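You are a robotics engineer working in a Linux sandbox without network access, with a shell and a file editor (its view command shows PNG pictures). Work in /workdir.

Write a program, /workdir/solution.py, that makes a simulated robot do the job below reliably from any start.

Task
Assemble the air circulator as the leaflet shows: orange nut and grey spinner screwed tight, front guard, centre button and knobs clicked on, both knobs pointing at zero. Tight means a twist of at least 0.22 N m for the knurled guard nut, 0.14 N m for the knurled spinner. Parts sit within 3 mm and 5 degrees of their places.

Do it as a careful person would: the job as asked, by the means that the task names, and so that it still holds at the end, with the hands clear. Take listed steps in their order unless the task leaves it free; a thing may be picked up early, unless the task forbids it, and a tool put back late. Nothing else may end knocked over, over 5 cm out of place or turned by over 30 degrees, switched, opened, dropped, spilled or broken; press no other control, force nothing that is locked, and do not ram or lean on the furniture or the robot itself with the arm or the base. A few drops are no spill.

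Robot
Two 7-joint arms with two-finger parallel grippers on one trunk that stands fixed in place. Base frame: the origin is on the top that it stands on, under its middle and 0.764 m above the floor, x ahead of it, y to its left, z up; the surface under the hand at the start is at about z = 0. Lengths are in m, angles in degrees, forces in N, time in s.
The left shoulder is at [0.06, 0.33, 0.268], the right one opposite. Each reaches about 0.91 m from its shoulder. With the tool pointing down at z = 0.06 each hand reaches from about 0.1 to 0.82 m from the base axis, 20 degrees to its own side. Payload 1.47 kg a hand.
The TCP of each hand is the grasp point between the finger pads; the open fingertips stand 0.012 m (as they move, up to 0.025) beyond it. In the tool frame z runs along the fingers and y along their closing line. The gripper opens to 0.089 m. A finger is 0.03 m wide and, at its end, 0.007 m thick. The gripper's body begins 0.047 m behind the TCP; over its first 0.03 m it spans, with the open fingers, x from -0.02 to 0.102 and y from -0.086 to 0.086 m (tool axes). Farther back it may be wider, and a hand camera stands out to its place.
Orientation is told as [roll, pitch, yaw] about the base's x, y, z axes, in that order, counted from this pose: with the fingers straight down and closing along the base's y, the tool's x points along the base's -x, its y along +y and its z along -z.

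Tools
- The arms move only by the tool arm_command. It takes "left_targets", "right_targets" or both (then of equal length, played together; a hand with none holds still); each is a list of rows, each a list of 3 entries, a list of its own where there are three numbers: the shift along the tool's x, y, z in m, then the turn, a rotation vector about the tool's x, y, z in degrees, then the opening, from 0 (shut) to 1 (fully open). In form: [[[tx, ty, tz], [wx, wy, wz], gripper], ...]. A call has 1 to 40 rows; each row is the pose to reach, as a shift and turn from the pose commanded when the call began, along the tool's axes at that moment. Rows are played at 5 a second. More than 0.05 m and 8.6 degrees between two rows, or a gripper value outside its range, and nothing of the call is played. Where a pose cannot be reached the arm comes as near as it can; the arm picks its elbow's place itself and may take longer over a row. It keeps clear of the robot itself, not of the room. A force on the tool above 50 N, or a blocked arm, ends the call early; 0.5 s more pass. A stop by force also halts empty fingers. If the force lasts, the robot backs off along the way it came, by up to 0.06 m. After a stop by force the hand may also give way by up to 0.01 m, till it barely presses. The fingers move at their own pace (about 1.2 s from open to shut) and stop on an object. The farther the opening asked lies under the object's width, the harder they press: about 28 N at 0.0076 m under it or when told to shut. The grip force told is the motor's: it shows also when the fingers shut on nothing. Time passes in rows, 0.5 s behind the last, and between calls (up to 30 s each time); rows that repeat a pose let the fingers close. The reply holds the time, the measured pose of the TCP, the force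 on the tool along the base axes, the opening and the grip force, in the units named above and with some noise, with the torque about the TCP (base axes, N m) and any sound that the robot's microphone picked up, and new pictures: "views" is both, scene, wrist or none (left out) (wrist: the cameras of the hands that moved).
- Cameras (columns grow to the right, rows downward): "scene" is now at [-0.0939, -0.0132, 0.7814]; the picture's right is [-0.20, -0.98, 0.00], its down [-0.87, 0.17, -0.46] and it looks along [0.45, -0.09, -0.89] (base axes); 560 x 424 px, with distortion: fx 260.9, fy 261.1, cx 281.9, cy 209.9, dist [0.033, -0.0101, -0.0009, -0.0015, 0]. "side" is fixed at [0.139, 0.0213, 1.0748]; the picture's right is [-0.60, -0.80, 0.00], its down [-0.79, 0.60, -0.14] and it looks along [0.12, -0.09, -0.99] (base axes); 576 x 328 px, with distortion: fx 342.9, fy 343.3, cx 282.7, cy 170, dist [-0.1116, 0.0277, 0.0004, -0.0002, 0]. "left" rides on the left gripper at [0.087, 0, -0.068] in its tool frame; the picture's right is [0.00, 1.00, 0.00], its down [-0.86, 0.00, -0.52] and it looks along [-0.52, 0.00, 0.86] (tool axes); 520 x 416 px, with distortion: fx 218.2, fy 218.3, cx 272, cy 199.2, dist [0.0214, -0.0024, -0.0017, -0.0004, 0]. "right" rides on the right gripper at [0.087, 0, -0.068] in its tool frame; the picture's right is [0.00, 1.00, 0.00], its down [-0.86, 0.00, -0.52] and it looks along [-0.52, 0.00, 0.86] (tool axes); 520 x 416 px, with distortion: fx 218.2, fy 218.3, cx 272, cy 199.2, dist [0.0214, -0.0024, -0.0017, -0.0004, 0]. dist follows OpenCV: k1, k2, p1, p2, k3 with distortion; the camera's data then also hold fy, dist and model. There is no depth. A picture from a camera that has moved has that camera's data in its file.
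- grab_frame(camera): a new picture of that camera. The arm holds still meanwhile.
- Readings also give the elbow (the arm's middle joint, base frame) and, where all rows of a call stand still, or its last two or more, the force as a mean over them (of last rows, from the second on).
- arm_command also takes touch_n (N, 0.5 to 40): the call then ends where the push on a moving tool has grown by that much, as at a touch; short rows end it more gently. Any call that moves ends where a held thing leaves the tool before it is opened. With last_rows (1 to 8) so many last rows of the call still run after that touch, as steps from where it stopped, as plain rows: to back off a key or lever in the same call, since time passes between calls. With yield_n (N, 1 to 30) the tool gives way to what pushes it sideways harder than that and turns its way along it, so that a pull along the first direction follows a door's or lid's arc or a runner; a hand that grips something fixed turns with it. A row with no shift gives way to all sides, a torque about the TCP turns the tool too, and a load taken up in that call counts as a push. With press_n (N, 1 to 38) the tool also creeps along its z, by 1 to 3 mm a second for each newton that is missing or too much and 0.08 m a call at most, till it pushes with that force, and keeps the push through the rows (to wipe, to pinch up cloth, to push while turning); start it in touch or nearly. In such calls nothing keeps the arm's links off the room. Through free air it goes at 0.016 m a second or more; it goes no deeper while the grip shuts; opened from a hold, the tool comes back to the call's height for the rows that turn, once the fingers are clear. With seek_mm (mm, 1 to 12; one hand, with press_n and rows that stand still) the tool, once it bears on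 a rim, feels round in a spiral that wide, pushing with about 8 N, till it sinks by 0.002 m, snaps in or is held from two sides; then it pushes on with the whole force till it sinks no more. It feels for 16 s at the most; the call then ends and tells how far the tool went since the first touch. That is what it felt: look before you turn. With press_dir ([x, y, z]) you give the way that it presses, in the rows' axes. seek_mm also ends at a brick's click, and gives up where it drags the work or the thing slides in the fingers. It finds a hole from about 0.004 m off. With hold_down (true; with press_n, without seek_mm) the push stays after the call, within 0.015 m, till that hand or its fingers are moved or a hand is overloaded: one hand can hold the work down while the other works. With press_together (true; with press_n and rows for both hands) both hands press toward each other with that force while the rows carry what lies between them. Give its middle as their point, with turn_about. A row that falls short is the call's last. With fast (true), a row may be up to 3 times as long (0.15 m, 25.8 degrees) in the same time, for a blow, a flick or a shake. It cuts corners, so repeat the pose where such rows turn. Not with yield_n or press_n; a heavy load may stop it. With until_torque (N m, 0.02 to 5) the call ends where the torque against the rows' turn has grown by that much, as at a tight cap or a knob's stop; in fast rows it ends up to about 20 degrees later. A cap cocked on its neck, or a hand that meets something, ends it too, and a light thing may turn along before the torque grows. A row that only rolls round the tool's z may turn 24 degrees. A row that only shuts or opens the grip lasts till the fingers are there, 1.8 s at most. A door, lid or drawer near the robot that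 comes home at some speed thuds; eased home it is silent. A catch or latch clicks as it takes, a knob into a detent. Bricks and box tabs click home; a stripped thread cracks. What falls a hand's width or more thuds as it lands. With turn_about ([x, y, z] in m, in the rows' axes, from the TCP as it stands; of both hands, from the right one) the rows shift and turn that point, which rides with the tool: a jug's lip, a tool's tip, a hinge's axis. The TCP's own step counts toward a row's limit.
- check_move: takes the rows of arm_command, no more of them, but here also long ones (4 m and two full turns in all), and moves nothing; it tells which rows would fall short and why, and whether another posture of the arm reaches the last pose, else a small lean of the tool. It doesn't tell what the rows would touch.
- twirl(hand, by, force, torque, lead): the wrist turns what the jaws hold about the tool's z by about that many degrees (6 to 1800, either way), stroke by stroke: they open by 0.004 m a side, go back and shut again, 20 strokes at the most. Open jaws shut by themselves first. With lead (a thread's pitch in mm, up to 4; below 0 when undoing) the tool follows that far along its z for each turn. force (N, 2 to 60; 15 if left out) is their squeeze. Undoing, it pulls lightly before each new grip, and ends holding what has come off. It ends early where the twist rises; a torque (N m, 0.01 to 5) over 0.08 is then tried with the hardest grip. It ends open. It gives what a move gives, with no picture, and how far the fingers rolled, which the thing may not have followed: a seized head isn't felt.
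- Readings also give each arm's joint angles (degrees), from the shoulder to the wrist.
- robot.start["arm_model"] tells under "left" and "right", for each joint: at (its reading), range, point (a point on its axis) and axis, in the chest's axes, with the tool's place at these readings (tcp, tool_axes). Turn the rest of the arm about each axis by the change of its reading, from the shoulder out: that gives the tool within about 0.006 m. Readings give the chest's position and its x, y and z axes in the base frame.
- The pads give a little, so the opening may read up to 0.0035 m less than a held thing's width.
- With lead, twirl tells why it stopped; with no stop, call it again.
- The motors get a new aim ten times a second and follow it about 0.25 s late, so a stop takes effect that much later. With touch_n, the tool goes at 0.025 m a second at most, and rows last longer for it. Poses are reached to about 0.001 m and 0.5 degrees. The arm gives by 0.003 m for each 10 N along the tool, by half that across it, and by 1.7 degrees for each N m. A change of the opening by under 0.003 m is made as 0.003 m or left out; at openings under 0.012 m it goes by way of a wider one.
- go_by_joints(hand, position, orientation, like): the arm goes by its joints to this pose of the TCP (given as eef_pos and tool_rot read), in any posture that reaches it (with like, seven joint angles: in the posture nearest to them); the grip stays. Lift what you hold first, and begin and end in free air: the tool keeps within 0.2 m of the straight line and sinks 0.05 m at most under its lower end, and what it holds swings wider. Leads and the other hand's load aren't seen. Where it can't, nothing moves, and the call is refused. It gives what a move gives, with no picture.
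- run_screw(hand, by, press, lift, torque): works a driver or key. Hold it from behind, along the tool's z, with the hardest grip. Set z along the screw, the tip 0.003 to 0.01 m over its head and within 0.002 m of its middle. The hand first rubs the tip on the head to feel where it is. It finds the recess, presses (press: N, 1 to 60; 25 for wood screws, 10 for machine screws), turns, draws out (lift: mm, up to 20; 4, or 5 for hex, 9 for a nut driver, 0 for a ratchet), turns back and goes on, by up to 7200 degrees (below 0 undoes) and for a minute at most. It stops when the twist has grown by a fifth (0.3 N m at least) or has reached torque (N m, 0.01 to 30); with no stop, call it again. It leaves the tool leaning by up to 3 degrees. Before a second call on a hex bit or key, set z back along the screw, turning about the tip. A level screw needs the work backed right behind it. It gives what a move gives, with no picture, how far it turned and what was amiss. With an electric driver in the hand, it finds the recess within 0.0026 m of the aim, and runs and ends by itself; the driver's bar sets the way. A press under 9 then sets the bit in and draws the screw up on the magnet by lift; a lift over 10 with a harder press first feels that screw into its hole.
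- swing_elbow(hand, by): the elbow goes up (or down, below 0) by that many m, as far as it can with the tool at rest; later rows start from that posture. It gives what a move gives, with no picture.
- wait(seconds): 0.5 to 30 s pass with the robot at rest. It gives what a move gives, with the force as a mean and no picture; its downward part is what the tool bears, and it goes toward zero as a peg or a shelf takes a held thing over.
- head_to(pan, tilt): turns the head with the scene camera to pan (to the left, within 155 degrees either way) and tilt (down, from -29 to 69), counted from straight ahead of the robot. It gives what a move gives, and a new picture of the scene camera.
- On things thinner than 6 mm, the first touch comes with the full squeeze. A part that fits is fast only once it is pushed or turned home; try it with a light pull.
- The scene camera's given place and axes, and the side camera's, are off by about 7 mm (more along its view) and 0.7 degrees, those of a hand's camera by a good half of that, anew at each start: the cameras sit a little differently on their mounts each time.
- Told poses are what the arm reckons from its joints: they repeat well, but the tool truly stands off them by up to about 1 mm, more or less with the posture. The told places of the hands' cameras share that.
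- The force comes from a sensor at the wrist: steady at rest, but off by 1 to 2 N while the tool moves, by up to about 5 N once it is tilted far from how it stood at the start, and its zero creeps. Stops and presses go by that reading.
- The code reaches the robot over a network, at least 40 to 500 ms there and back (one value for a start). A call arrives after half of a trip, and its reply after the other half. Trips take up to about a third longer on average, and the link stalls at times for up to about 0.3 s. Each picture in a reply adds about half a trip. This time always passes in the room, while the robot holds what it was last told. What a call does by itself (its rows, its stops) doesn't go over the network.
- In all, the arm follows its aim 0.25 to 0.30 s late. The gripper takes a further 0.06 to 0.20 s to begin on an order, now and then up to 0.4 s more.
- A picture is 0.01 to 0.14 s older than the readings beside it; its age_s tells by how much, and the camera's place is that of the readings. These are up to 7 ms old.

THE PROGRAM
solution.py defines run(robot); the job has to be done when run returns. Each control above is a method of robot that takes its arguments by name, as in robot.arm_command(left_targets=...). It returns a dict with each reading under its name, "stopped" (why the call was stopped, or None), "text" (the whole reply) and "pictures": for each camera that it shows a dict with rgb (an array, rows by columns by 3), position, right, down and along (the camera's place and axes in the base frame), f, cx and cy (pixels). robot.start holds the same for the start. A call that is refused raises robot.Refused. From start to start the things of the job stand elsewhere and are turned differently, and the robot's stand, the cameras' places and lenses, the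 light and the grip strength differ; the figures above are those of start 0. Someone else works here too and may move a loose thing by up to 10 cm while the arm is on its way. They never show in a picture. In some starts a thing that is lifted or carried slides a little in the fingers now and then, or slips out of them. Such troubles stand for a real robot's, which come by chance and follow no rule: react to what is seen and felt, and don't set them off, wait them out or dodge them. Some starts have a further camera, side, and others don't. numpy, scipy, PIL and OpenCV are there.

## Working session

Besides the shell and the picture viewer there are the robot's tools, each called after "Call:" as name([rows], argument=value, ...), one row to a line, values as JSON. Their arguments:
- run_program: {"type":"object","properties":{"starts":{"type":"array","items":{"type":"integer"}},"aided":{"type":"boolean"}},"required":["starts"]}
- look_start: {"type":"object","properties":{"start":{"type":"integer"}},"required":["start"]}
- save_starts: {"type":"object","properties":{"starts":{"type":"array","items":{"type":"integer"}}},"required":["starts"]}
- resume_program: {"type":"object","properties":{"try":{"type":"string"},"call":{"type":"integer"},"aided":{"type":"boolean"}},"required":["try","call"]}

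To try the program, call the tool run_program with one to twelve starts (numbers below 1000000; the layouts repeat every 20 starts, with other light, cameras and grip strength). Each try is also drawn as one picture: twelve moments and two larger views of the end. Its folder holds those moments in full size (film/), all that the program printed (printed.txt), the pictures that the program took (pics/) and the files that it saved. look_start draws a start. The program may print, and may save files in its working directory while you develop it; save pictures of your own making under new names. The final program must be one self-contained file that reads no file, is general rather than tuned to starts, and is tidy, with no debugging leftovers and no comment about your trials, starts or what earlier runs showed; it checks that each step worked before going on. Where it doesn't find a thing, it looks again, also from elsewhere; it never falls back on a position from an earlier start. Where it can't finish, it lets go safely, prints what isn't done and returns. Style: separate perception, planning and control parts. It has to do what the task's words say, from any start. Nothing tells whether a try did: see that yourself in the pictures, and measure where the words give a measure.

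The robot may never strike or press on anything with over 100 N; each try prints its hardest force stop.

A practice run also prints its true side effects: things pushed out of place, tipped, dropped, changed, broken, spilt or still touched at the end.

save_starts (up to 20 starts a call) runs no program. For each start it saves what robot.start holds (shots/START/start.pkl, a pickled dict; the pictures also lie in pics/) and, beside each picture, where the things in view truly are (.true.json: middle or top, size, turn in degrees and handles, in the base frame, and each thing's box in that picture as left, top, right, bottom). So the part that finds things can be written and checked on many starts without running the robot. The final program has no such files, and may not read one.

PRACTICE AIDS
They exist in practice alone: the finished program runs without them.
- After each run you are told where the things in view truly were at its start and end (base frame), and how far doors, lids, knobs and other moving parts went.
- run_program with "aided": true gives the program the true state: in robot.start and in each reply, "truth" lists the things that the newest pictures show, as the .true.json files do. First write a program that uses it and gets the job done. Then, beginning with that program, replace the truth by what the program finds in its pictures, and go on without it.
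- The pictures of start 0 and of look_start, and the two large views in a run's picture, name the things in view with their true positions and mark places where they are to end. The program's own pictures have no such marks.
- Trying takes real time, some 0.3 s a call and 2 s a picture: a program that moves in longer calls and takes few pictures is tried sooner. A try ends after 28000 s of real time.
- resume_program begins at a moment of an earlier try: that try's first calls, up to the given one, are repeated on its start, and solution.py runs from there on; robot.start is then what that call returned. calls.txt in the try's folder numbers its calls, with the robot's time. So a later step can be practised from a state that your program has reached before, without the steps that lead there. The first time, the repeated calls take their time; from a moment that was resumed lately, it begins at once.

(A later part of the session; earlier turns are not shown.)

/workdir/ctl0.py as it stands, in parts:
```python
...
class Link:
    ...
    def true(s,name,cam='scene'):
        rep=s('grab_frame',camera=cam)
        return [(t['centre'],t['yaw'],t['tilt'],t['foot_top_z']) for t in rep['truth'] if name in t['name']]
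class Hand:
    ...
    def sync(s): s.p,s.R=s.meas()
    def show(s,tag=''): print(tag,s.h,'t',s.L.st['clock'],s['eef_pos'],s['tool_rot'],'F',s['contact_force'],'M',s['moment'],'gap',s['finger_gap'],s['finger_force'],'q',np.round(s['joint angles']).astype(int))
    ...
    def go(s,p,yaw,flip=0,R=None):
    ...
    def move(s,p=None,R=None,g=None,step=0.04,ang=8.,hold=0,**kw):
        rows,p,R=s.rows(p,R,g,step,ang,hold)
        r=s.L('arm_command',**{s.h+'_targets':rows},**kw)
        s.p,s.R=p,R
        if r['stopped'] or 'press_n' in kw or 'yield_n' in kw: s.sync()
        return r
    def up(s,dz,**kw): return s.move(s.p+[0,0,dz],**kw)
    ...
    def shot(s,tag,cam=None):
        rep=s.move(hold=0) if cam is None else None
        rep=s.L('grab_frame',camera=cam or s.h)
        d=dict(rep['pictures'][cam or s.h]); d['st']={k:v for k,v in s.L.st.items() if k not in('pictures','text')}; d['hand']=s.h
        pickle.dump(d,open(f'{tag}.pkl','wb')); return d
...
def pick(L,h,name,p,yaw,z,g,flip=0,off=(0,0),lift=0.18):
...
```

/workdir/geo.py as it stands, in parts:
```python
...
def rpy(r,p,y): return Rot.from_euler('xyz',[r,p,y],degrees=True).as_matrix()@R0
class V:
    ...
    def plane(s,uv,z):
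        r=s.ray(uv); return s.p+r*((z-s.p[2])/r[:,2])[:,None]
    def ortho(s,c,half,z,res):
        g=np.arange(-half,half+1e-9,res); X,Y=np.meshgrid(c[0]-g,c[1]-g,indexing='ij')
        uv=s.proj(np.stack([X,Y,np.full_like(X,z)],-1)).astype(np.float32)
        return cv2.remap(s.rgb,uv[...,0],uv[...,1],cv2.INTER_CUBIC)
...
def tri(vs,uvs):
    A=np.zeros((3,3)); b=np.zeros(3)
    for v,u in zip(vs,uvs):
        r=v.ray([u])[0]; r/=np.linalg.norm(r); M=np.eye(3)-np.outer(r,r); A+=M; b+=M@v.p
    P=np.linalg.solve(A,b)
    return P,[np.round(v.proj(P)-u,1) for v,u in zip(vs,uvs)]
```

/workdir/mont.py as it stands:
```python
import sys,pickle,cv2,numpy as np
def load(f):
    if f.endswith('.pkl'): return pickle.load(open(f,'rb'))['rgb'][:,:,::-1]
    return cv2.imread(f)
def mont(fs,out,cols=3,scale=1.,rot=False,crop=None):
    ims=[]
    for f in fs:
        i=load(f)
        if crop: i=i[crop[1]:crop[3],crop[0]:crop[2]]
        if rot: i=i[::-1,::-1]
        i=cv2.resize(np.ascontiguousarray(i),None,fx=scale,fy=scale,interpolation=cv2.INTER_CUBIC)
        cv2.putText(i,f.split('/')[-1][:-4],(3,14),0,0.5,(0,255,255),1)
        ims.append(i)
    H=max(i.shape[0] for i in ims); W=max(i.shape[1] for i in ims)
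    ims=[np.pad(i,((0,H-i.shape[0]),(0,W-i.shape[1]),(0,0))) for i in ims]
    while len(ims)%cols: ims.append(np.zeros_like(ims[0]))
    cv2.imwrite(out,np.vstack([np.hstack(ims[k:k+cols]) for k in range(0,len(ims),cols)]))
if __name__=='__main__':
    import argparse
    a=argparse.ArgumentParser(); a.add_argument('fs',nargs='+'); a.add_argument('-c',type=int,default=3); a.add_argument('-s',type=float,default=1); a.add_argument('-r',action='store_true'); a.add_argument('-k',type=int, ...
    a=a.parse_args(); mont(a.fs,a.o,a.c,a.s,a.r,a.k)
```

View /workdir/v/m.png

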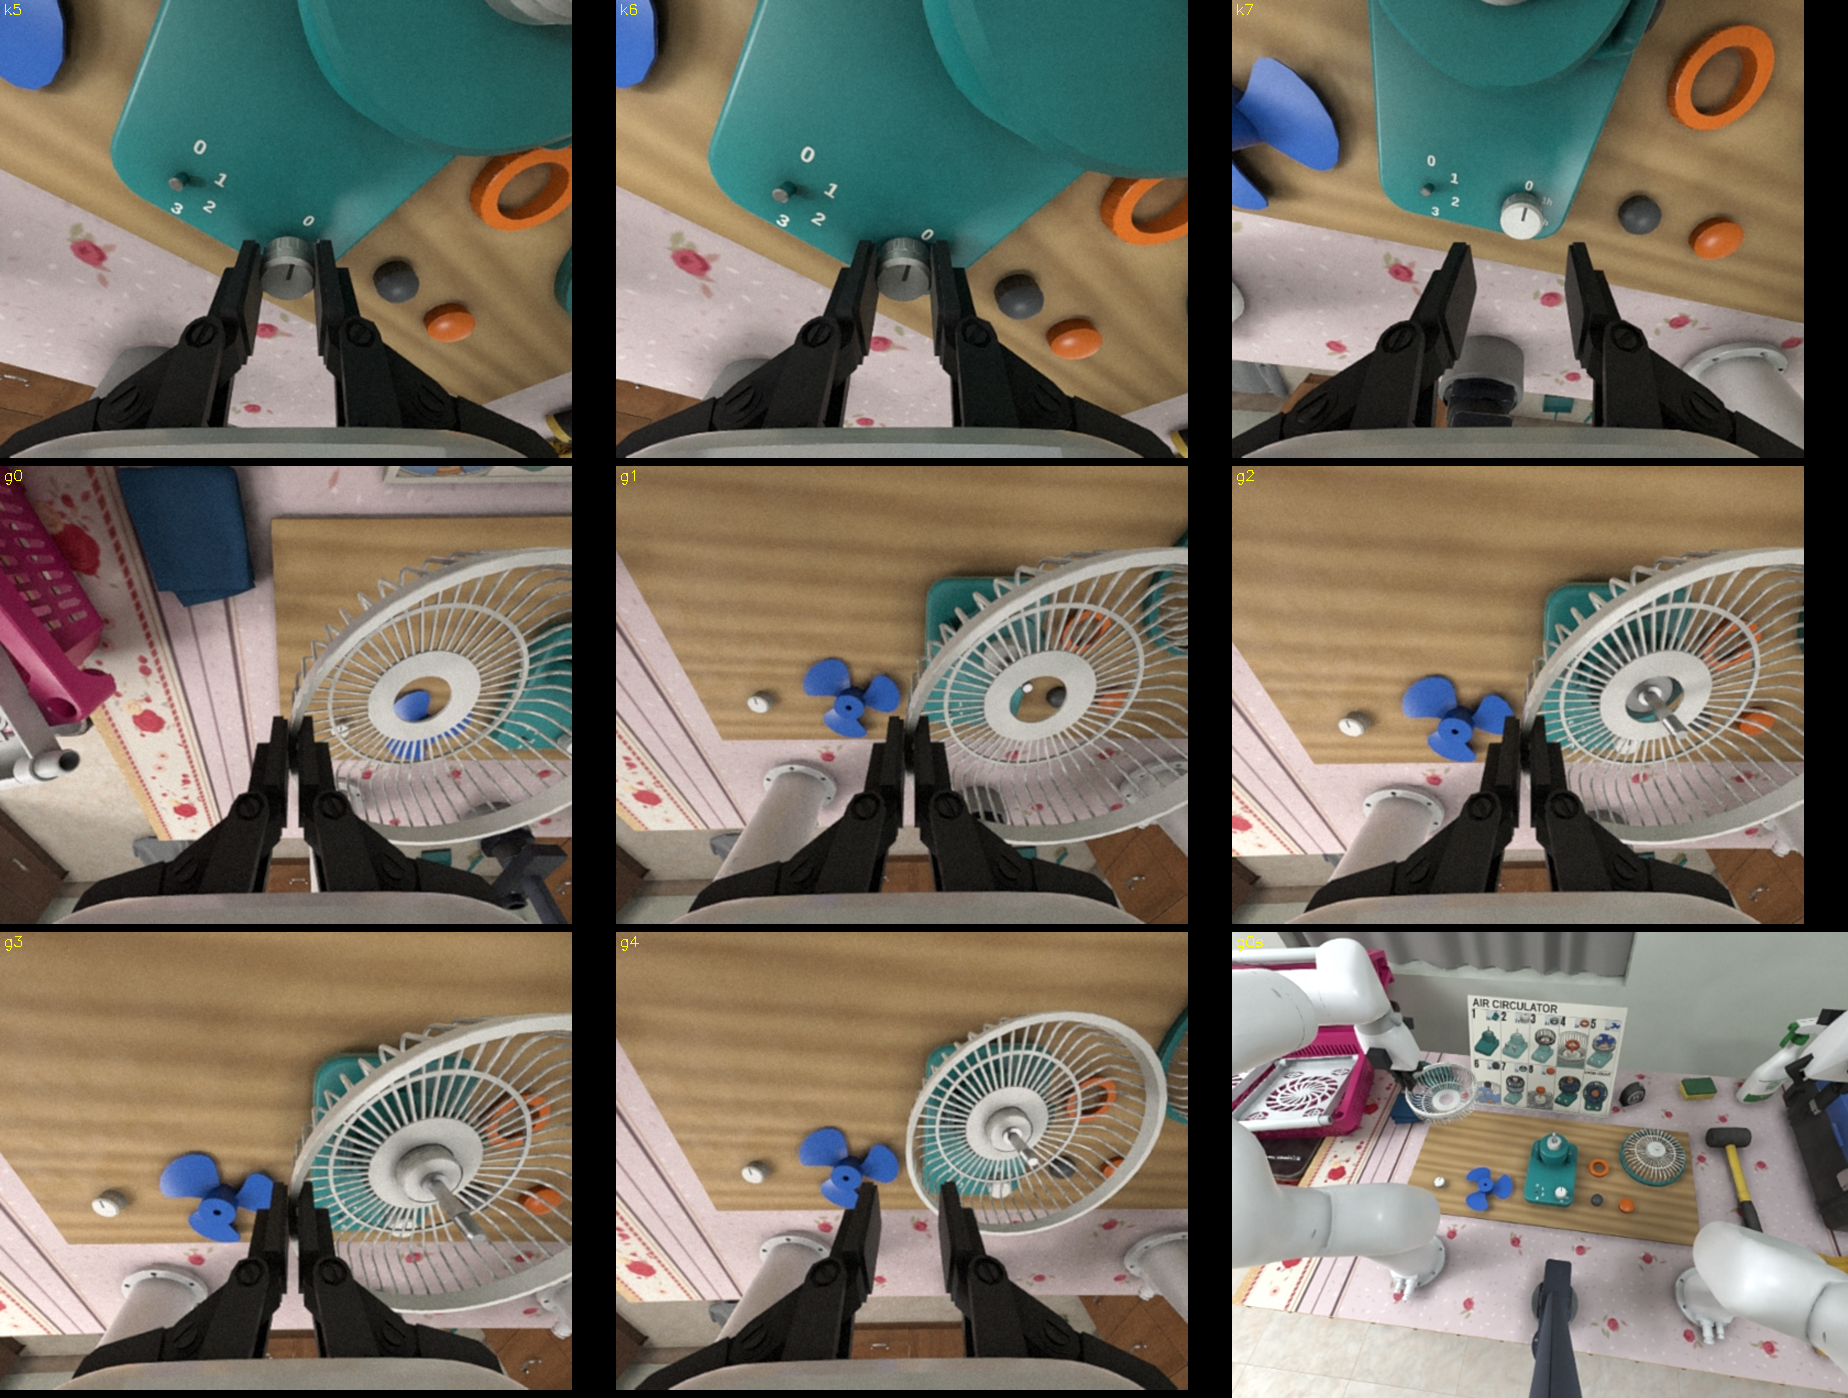

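```bash
cd /workdir; cat > solution.py <<'E'
import sys,os
sys.path.insert(0,'/workdir')
from ctl0 import *
def run(robot):
    L=Link(robot); l=Hand(L,'left'); r=Hand(L,'right')
    S=np.array([0.3605,0.0414])
    pick(L,r,'guard nut',[0.354,-0.084],90,0.033,0.07,0,lift=0.19)
    r.go([*S,0.23],-130); r.show(); r.shot('n0')
    r.move([*S,0.15]); r.shot('n1'); print(L.true('nut','right'))
    r.up(-0.03,touch_n=3,step=0.002); r.show('touch'); print(L.true('nut','right')); r.shot('n2')
    r.move(hold=3,press_n=8,seek_mm=3); r.show('seek'); print(L.true('nut','right'))
    rows=[[[0,0,0],[0,0,15.*k],0.] for k in range(1,7)]
    L('arm_command',right_targets=rows,press_n=5); r.sync(); r.show('turn'); print(L.true('nut','right'))
    for i in range(3):
        L('twirl',hand='right',by=360,force=20,lead=3); r.sync(); r.show('twirl'); print(L.true('nut','right'),L.true('stand','right'),L.true('rear','right')); r.g=r['finger_gap']/0.089; r.shot(f'n3{i}')
E
```

```text
(no output)
```

Call:
resume_program(try="011_start5", call=66, aided=true)

```text
start 5: the program ran to its end; ended at 182 s after 45 calls; force stops 0; side effects: none; picture: runs/012_start5/film.png
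truly, at the start (base frame, m): fan motor stand middle [0.322, 0.042, 0.082], turned -90.0 degrees; rear fan guard middle [0.412, 0.316, 0.032], turned -90.0 degrees; fan rotor middle [0.256, 0.204, 0.022], turned -90.0 degrees; knurled guard nut middle [0.354, -0.084, 0.015], turned -90.0 degrees; knurled spinner middle [0.259, -0.083, 0.019], turned -90.0 degrees; front fan guard middle [0.408, -0.229, 0.038], turned -90.0 degrees; centre button middle [0.254, -0.158, 0.017], turned -90.0 degrees; fan control knob middle [0.257, 0.332, 0.018], turned -90.0 degrees; fan control knob middle [0.253, -0.248, 0.018], turned -90.0 degrees; air circulator kit board middle [0.345, 0.041, 0.005], turned -90.0 degrees; air circulator leaflet middle [0.637, 0.103, 0.133], turned -91.0 degrees; rubber mallet middle [0.36, -0.45, 0.029], turned 6.0 degrees; tape measure middle [0.62, -0.175, 0.033], turned -60.0 degrees; spray bottle trigger middle [0.667, -0.516, 0.225], turned to -0.0 degrees (shut 0.0, open 20.0); right tool box catch middle [0.338, -0.627, 0.132], turned to 0.0 degrees (shut 0.0, open 100.0); sponge middle [0.68, -0.38, 0.016]
truly, at the end (base frame, m): fan motor stand middle [0.322, 0.042, 0.082], turned -90.0 degrees; rear fan guard middle [0.36, 0.043, 0.122], turned -85.0 degrees; fan rotor middle [0.256, 0.204, 0.022], turned -90.0 degrees; knurled guard nut middle [0.361, 0.042, 0.111], turned -39.0 degrees; knurled spinner middle [0.259, -0.083, 0.019], turned -90.0 degrees; front fan guard middle [0.408, -0.229, 0.038], turned -90.0 degrees; centre button middle [0.254, -0.158, 0.017], turned -90.0 degrees; fan control knob middle [0.257, 0.332, 0.018], turned -90.0 degrees; fan control knob middle [0.254, 0.011, 0.047], turned -92.0 degrees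; air circulator kit board middle [0.345, 0.042, 0.005], turned -90.0 degrees; air circulator leaflet middle [0.637, 0.103, 0.133], turned -91.0 degrees; tape measure middle [0.62, -0.175, 0.033], turned -60.0 degrees; white side panel middle [0.452, 0.757, 0.107], turned -77.0 degrees; blue cloth middle [0.5, 0.495, 0.012], its own corners [[0.455, 0.544, 0.003], [0.451, 0.534, 0.009], [0.435, 0.524, 0.009], [0.453, 0.542, 0.021]], 29% lying open
truly, parts that move: spray bottle trigger turns from 0 (shut) to 20 (open) degrees: -0 at the start, -0 to -0 on the way, -0 at the end; right tool box catch turns from 0 (shut) to 100 (open) degrees: 0 at the start, 0 to 0 on the way, 0 at the end; left tool box catch turns from 0 (shut) to 100 (open) degrees: 0 at the start, 0 to 0 on the way, 0 at the end; tool box lid turns from 0 (shut) to 105 (open) degrees: -0 at the start, -0 to -0 on the way, -0 at the end
1 27.2 q [ 35   7   4 147  -1  26 131]
up right t 78.6 [0.3537, -0.084, 0.223] [0.0, 0.2, 89.9] F [-0.3, 0.2, -0.8] M [-0.02, -0.06, 0.0] gap 0.0521 27.3 q [ 38 -16   2 134   0  62 130]
(array([ 0.355, -0.083,  0.205]), -90.0, 0, [0.199, 0.211])
 right t 82.0 [0.3602, 0.0417, 0.2296] [0.0, 0.1, -130.0] F [-0.2, 0.1, -0.2] M [-0.01, -0.05, 0.0] gap 0.0521 26.8 q [ 48   2   3 115   0  64   1]
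[([0.36, 0.041, 0.132], 49.0, 0, [0.126, 0.138])]
   ! arm_command ["stopped in row 6 (right hand): the force on the tool changed by as much as was asked; cp now lies on the row's line, as far along as the tool got"]
touch right t 86.8 [0.3605, 0.0417, 0.1415] [0.0, 0.1, -130.2] F [-0.1, 0.4, -0.1] M [-0.03, -0.03, 0.01] gap 0.0521 26.8 q [ 47   8   4 123  -1  50   2]
[([0.361, 0.042, 0.124], 49.0, 1, [0.117, 0.13])]
   ! arm_command ['the right tool went since the first touch: [-0.0003, -0.0007, -0.0083]', 'stopped in row 4 (right hand): it sank and bears again, or is held from two sides; cp is now the measured one']
seek right t 91.9 [0.3606, 0.0418, 0.1331] [0.2, -0.5, -130.3] F [-0.3, -0.3, 0.4] M [0.07, -0.04, 0.01] gap 0.0521 26.8 q [ 47   9   4 123  -1  49   2]
[([0.361, 0.042, 0.115], 51.0, 0, [0.109, 0.121])]
turn right t 93.9 [0.3611, 0.0409, 0.1329] [0.4, 0.2, 139.9] F [-2.7, -3.1, 5.5] M [-0.04, -0.07, 0.06] gap 0.0521 27.4 q [ 52   9  -1 123   0  49  91]
[([0.361, 0.042, 0.115], -39.0, 0, [0.109, 0.121])]
   ! twirl ['fingers rolled: 360.0', 'strokes: 3']
twirl right t 121.8 [0.3601, 0.0419, 0.1327] [0.3, 0.2, 140.0] F [-0.3, 0.0, -0.3] M [0.01, -0.06, 0.0] gap 0.0647 0.0 q [ 44   9   7 123  -2  49  92]
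[([0.361, 0.042, 0.114], -39.0, 0, [0.108, 0.12])] [([0.322, 0.042, 0.082], -90.0, 0, [0.009, 0.155])] [([0.36, 0.043, 0.122], -85.0, 0, [0.099, 0.145])]
   ! twirl ['fingers rolled: 360.0', 'strokes: 3']
twirl right t 151.5 [0.3605, 0.0415, 0.1315] [0.5, 0.2, 139.8] F [-0.1, 0.2, -0.5] M [-0.02, -0.02, 0.0] gap 0.0647 0.2 q [ 40   9  12 123  -3  49  93]
[([0.361, 0.042, 0.113], -39.0, 0, [0.107, 0.119])] [([0.322, 0.042, 0.082], -90.0, 0, [0.009, 0.155])] [([0.36, 0.043, 0.122], -85.0, 0, [0.099, 0.145])]
   ! twirl ['fingers rolled: 360.0', 'strokes: 3']
twirl right t 181.1 [0.361, 0.0413, 0.1305] [1.1, -0.2, 139.5] F [-0.3, 0.2, -0.5] M [-0.02, -0.05, 0.0] gap 0.0647 0.0 q [ 38  10  14 122  -3  49  93]
[([0.361, 0.042, 0.111], -39.0, 0, [0.105, 0.117])] [([0.322, 0.042, 0.082], -90.0, 0, [0.009, 0.155])] [([0.36, 0.043, 0.122], -85.0, 0, [0.099, 0.145])]
```

```bash
cd /workdir; tail -2 runs/012_start5/calls.txt; cat > solution.py <<'E'
import sys,os
sys.path.insert(0,'/workdir')
from ctl0 import *
def run(robot):
    L=Link(robot); l=Hand(L,'left'); r=Hand(L,'right')
    S=np.array([0.3605,0.0415])
    r.move([*S,r.p[2]],140)
    for i in range(4):
        rep=L('twirl',hand='right',by=360,force=25,lead=1.5,torque=0.3); r.sync(); r.show('twirl'); print(L.true('nut','right'),L.true('stand','right'),L.true('rear','right')); r.g=r['finger_gap']/0.089; r.shot(f'n3{i}')
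        print(rep.keys())
        if rep['stopped'] or abs(rep['fingers rolled'])<350: break
E
```

```text
110 182.3 s arm_command
111 182.3 s grab_frame
```

Call:
resume_program(try="012_start5", call=111, aided=true)

```text
start 5: the program ran to its end; ended at 280 s after 19 calls; force stops 0; side effects: none; picture: runs/013_start5/film.png
truly, at the start (base frame, m): fan motor stand middle [0.322, 0.042, 0.082], turned -90.0 degrees; rear fan guard middle [0.412, 0.316, 0.032], turned -90.0 degrees; fan rotor middle [0.256, 0.204, 0.022], turned -90.0 degrees; knurled guard nut middle [0.354, -0.084, 0.015], turned -90.0 degrees; knurled spinner middle [0.259, -0.083, 0.019], turned -90.0 degrees; front fan guard middle [0.408, -0.229, 0.038], turned -90.0 degrees; centre button middle [0.254, -0.158, 0.017], turned -90.0 degrees; fan control knob middle [0.257, 0.332, 0.018], turned -90.0 degrees; fan control knob middle [0.253, -0.248, 0.018], turned -90.0 degrees; air circulator kit board middle [0.345, 0.041, 0.005], turned -90.0 degrees; air circulator leaflet middle [0.637, 0.103, 0.133], turned -91.0 degrees; rubber mallet middle [0.36, -0.45, 0.029], turned 6.0 degrees; tape measure middle [0.62, -0.175, 0.033], turned -60.0 degrees; spray bottle trigger middle [0.667, -0.516, 0.225], turned to -0.0 degrees (shut 0.0, open 20.0); right tool box catch middle [0.338, -0.627, 0.132], turned to 0.0 degrees (shut 0.0, open 100.0); sponge middle [0.68, -0.38, 0.016]
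truly, at the end (base frame, m): fan motor stand middle [0.322, 0.045, 0.082], turned -95.0 degrees; rear fan guard middle [0.36, 0.042, 0.122], turned -90.0 degrees; fan rotor middle [0.256, 0.204, 0.022], turned -90.0 degrees; knurled guard nut middle [0.36, 0.042, 0.108], turned 42.0 degrees; knurled spinner middle [0.259, -0.083, 0.019], turned -90.0 degrees; front fan guard middle [0.408, -0.229, 0.038], turned -90.0 degrees; centre button middle [0.254, -0.158, 0.017], turned -90.0 degrees; fan control knob middle [0.257, 0.332, 0.018], turned -90.0 degrees; fan control knob middle [0.251, 0.02, 0.047], turned -97.0 degrees; air circulator kit board middle [0.345, 0.042, 0.005], turned -90.0 degrees; air circulator leaflet middle [0.637, 0.103, 0.133], turned -91.0 degrees; tape measure middle [0.62, -0.175, 0.033], turned -60.0 degrees; white side panel middle [0.452, 0.757, 0.107], turned -77.0 degrees; blue cloth middle [0.5, 0.495, 0.012], its own corners [[0.455, 0.544, 0.003], [0.451, 0.534, 0.009], [0.435, 0.524, 0.009], [0.453, 0.542, 0.021]], 29% lying open
truly, parts that move: spray bottle trigger turns from 0 (shut) to 20 (open) degrees: -0 at the start, -0 to -0 on the way, -0 at the end; right tool box catch turns from 0 (shut) to 100 (open) degrees: 0 at the start, 0 to 0 on the way, 0 at the end; left tool box catch turns from 0 (shut) to 100 (open) degrees: 0 at the start, 0 to 0 on the way, 0 at the end; tool box lid turns from 0 (shut) to 105 (open) degrees: -0 at the start, -0 to -0 on the way, -0 at the end
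.2 [0.3603, 0.0413, 0.1288] [0.0, 0.4, 140.3] F [-0.5, 0.1, -0.5] M [0.0, -0.08, 0.02] gap 0.0647 0.2 q [ 36   9  15 124  -4  48  94]
[([0.361, 0.042, 0.11], -39.0, 0, [0.104, 0.116])] [([0.322, 0.042, 0.082], -90.0, 0, [0.009, 0.155])] [([0.36, 0.043, 0.122], -85.0, 0, [0.099, 0.145])]
dict_keys(['stopped', 'text', 'clock', 'left_eef_pos', 'left_tool_rot', 'left_contact_force', 'left_mean force', 'left_moment', 'left_finger_gap', 'left_finger_force', 'left_joint angles', 'left_elbow', 'right_eef_pos', 'right_tool_rot', 'right_contact_force', 'right_mean force', 'right_moment', 'right_finger_gap', 'right_finger_force', 'right_joint angles', 'right_elbow', 'chest position', 'chest axes', 'head pan, tilt', 'fingers rolled', 'strokes', 'truth', 'pictures'])
   ! twirl ['fingers rolled: 360.0', 'strokes: 3']
twirl right t 242.5 [0.3603, 0.0412, 0.1285] [0.1, 0.4, 139.9] F [-0.4, -0.1, -0.2] M [0.02, -0.07, 0.01] gap 0.0647 0.1 q [ 36   9  16 124  -4  48  94]
[([0.361, 0.042, 0.109], -39.0, 0, [0.103, 0.115])] [([0.323, 0.042, 0.082], -91.0, 0, [0.009, 0.155])] [([0.36, 0.042, 0.122], -86.0, 0, [0.099, 0.145])]
dict_keys(['stopped', 'text', 'clock', 'left_eef_pos', 'left_tool_rot', 'left_contact_force', 'left_mean force', 'left_moment', 'left_finger_gap', 'left_finger_force', 'left_joint angles', 'left_elbow', 'right_eef_pos', 'right_tool_rot', 'right_contact_force', 'right_mean force', 'right_moment', 'right_finger_gap', 'right_finger_force', 'right_joint angles', 'right_elbow', 'chest position', 'chest axes', 'head pan, tilt', 'fingers rolled', 'strokes', 'truth', 'pictures'])
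   ! twirl ['fingers rolled: 265.0', 'strokes: 4', 'stopped: the twist at the wrist rose to the torque asked for']
twirl right t 278.9 [0.3607, 0.0413, 0.1274] [1.0, -0.3, -138.7] F [-0.3, 0.1, -0.7] M [-0.01, -0.06, 0.0] gap 0.0647 0.0 q [ 28  10  24 123  -6  48  15]
[([0.36, 0.042, 0.108], 42.0, 0, [0.102, 0.114])] [([0.322, 0.045, 0.082], -95.0, 0, [0.009, 0.155])] [([0.36, 0.042, 0.122], -90.0, 0, [0.099, 0.145])]
dict_keys(['stopped', 'text', 'clock', 'left_eef_pos', 'left_tool_rot', 'left_contact_force', 'left_mean force', 'left_moment', 'left_finger_gap', 'left_finger_force', 'left_joint angles', 'left_elbow', 'right_eef_pos', 'right_tool_rot', 'right_contact_force', 'right_mean force', 'right_moment', 'right_finger_gap', 'right_finger_force', 'right_joint angles', 'right_elbow', 'chest position', 'chest axes', 'head pan, tilt', 'fingers rolled', 'strokes', 'truth', 'pictures'])
```

```bash
cd /workdir; ls . runs; tail -2 runs/013_start5/calls.txt; D=runs/004_start12; python3 mont.py $D/ro_0.pkl $D/ro_1.pkl runs/010_start12/k2.pkl runs/013_start5/n32.pkl -c 2 -s 1.6
```

```text
.:
__pycache__
ctl0.py
e1.py
geo.py
kin.py
lib0.py
mont.py
pics
runs
shots
solution.py
start0
t1.py
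tl.sh
truth.py
v

runs:
002_start12
003_start12
004_start12
005_start12
006_start12
007_start12
008_start12
009_start12
010_start12
011_start5
012_start5
013_start5
129 280.0 s arm_command
130 280.1 s grab_frame
```

View /workdir/v/m.png

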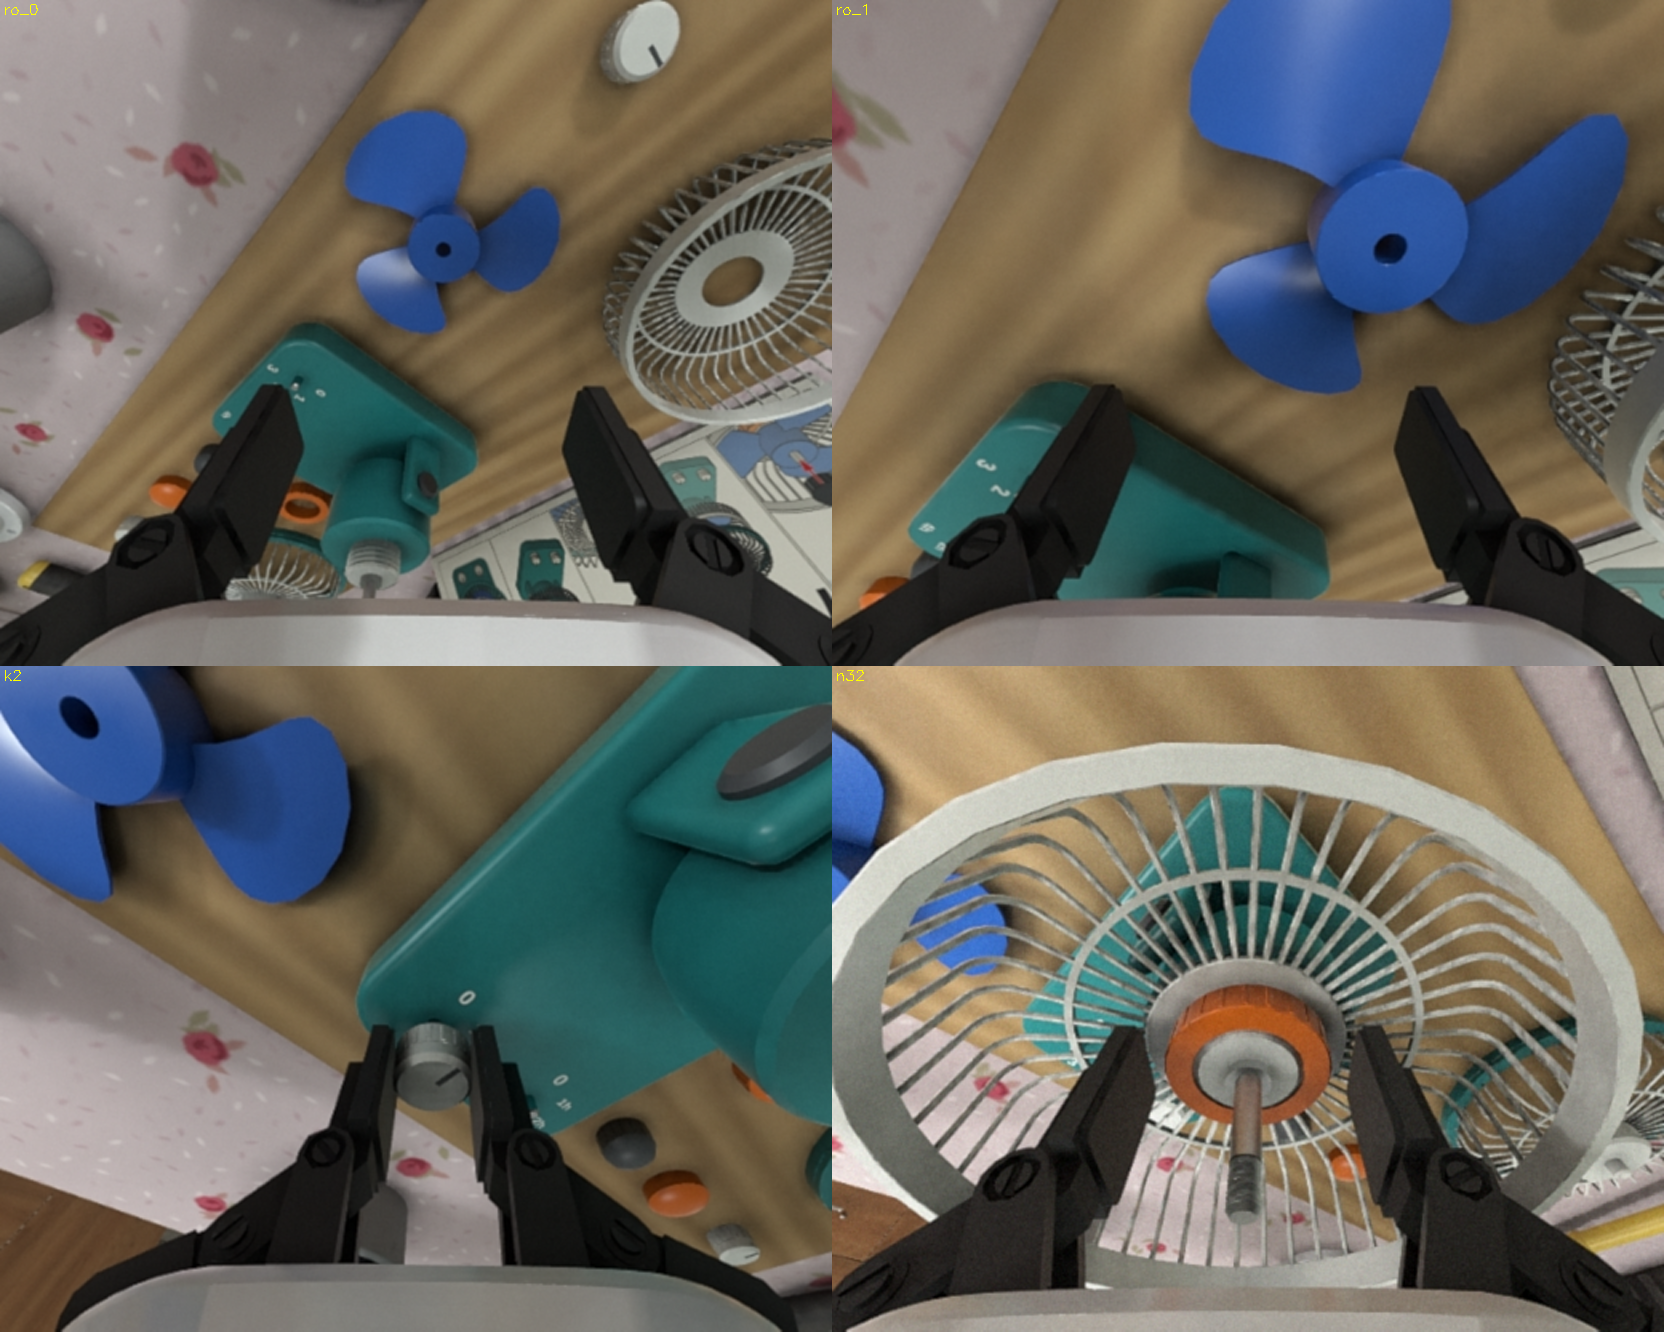

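```bash
cd /workdir; python3 -c "
from geo import *
a=V('runs/004_start12/ro_0.pkl'); b=V('runs/004_start12/ro_1.pkl'); c=V('runs/010_start12/k2.pkl')
f=lambda x,y:[(x+.5)/1.6-.5,(y+.5)/1.6-.5]
print(tri([a,b],[f(443,249),f(1390-832,248)]))
print(a.plane([f(443,249),f(408,249),f(479,249)],.035),b.plane([f(1390-832,248),f(1320-832,248),f(1467-832,228),f(1373-832,248),f(1407-832,246)],.035),c.plane([f(79,718-666)],.035))
for v in (a,b): print([(t['centre'],t['yaw']) for t in v.d['truth'] if 'rotor' in t['name']])
o=[cv2.resize(v.ortho((0.222,0.256),0.08,0.025,0.0004),None,fx=1.5,fy=1.5) for v in (a,V('runs/004_start12/ro_2.pkl'),b)]
cv2.imwrite('v/m.png',np.hstack(o)[:,:,::-1])
"; cat > solution.py <<'E'
import sys,os
sys.path.insert(0,'/workdir')
from ctl0 import *
def run(robot):
    L=Link(robot); l=Hand(L,'left'); r=Hand(L,'right')
    r.up(0.1); r.go([0.35,-0.4,0.35],180)
    l.go([0.256,0.204,0.2],150)
    for i,yaw in enumerate([150,-120,60]):
        c=np.array([0.256,0.204])
        l.move([*(c-0.03*rpy(0,0,yaw)[:2,0]),0.10],yaw,hold=2); l.shot(f'r{i}')
        l.move([*(c-0.0*rpy(0,0,yaw)[:2,0]),0.07],yaw,hold=2); l.shot(f'r{i}b')
        l.up(0.08)
E
```

```text
(array([0.1823, 0.2581, 0.1191]), [array([-0.1, -4.2]), array([-3.1, 86.1])])
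[[0.2068 0.2366 0.035 ]
 [0.1935 0.2231 0.035 ]
 [0.2206 0.2505 0.035 ]] [[0.2231 0.2597 0.035 ]
 [0.2101 0.2469 0.035 ]
 [0.2325 0.2762 0.035 ]
 [0.2199 0.2566 0.035 ]
 [0.2258 0.2631 0.035 ]] [[0.2084 0.2342 0.035 ]]
[([0.204, 0.232, 0.022], -90.0)]
[([0.222, 0.256, 0.022], -90.0)]
```

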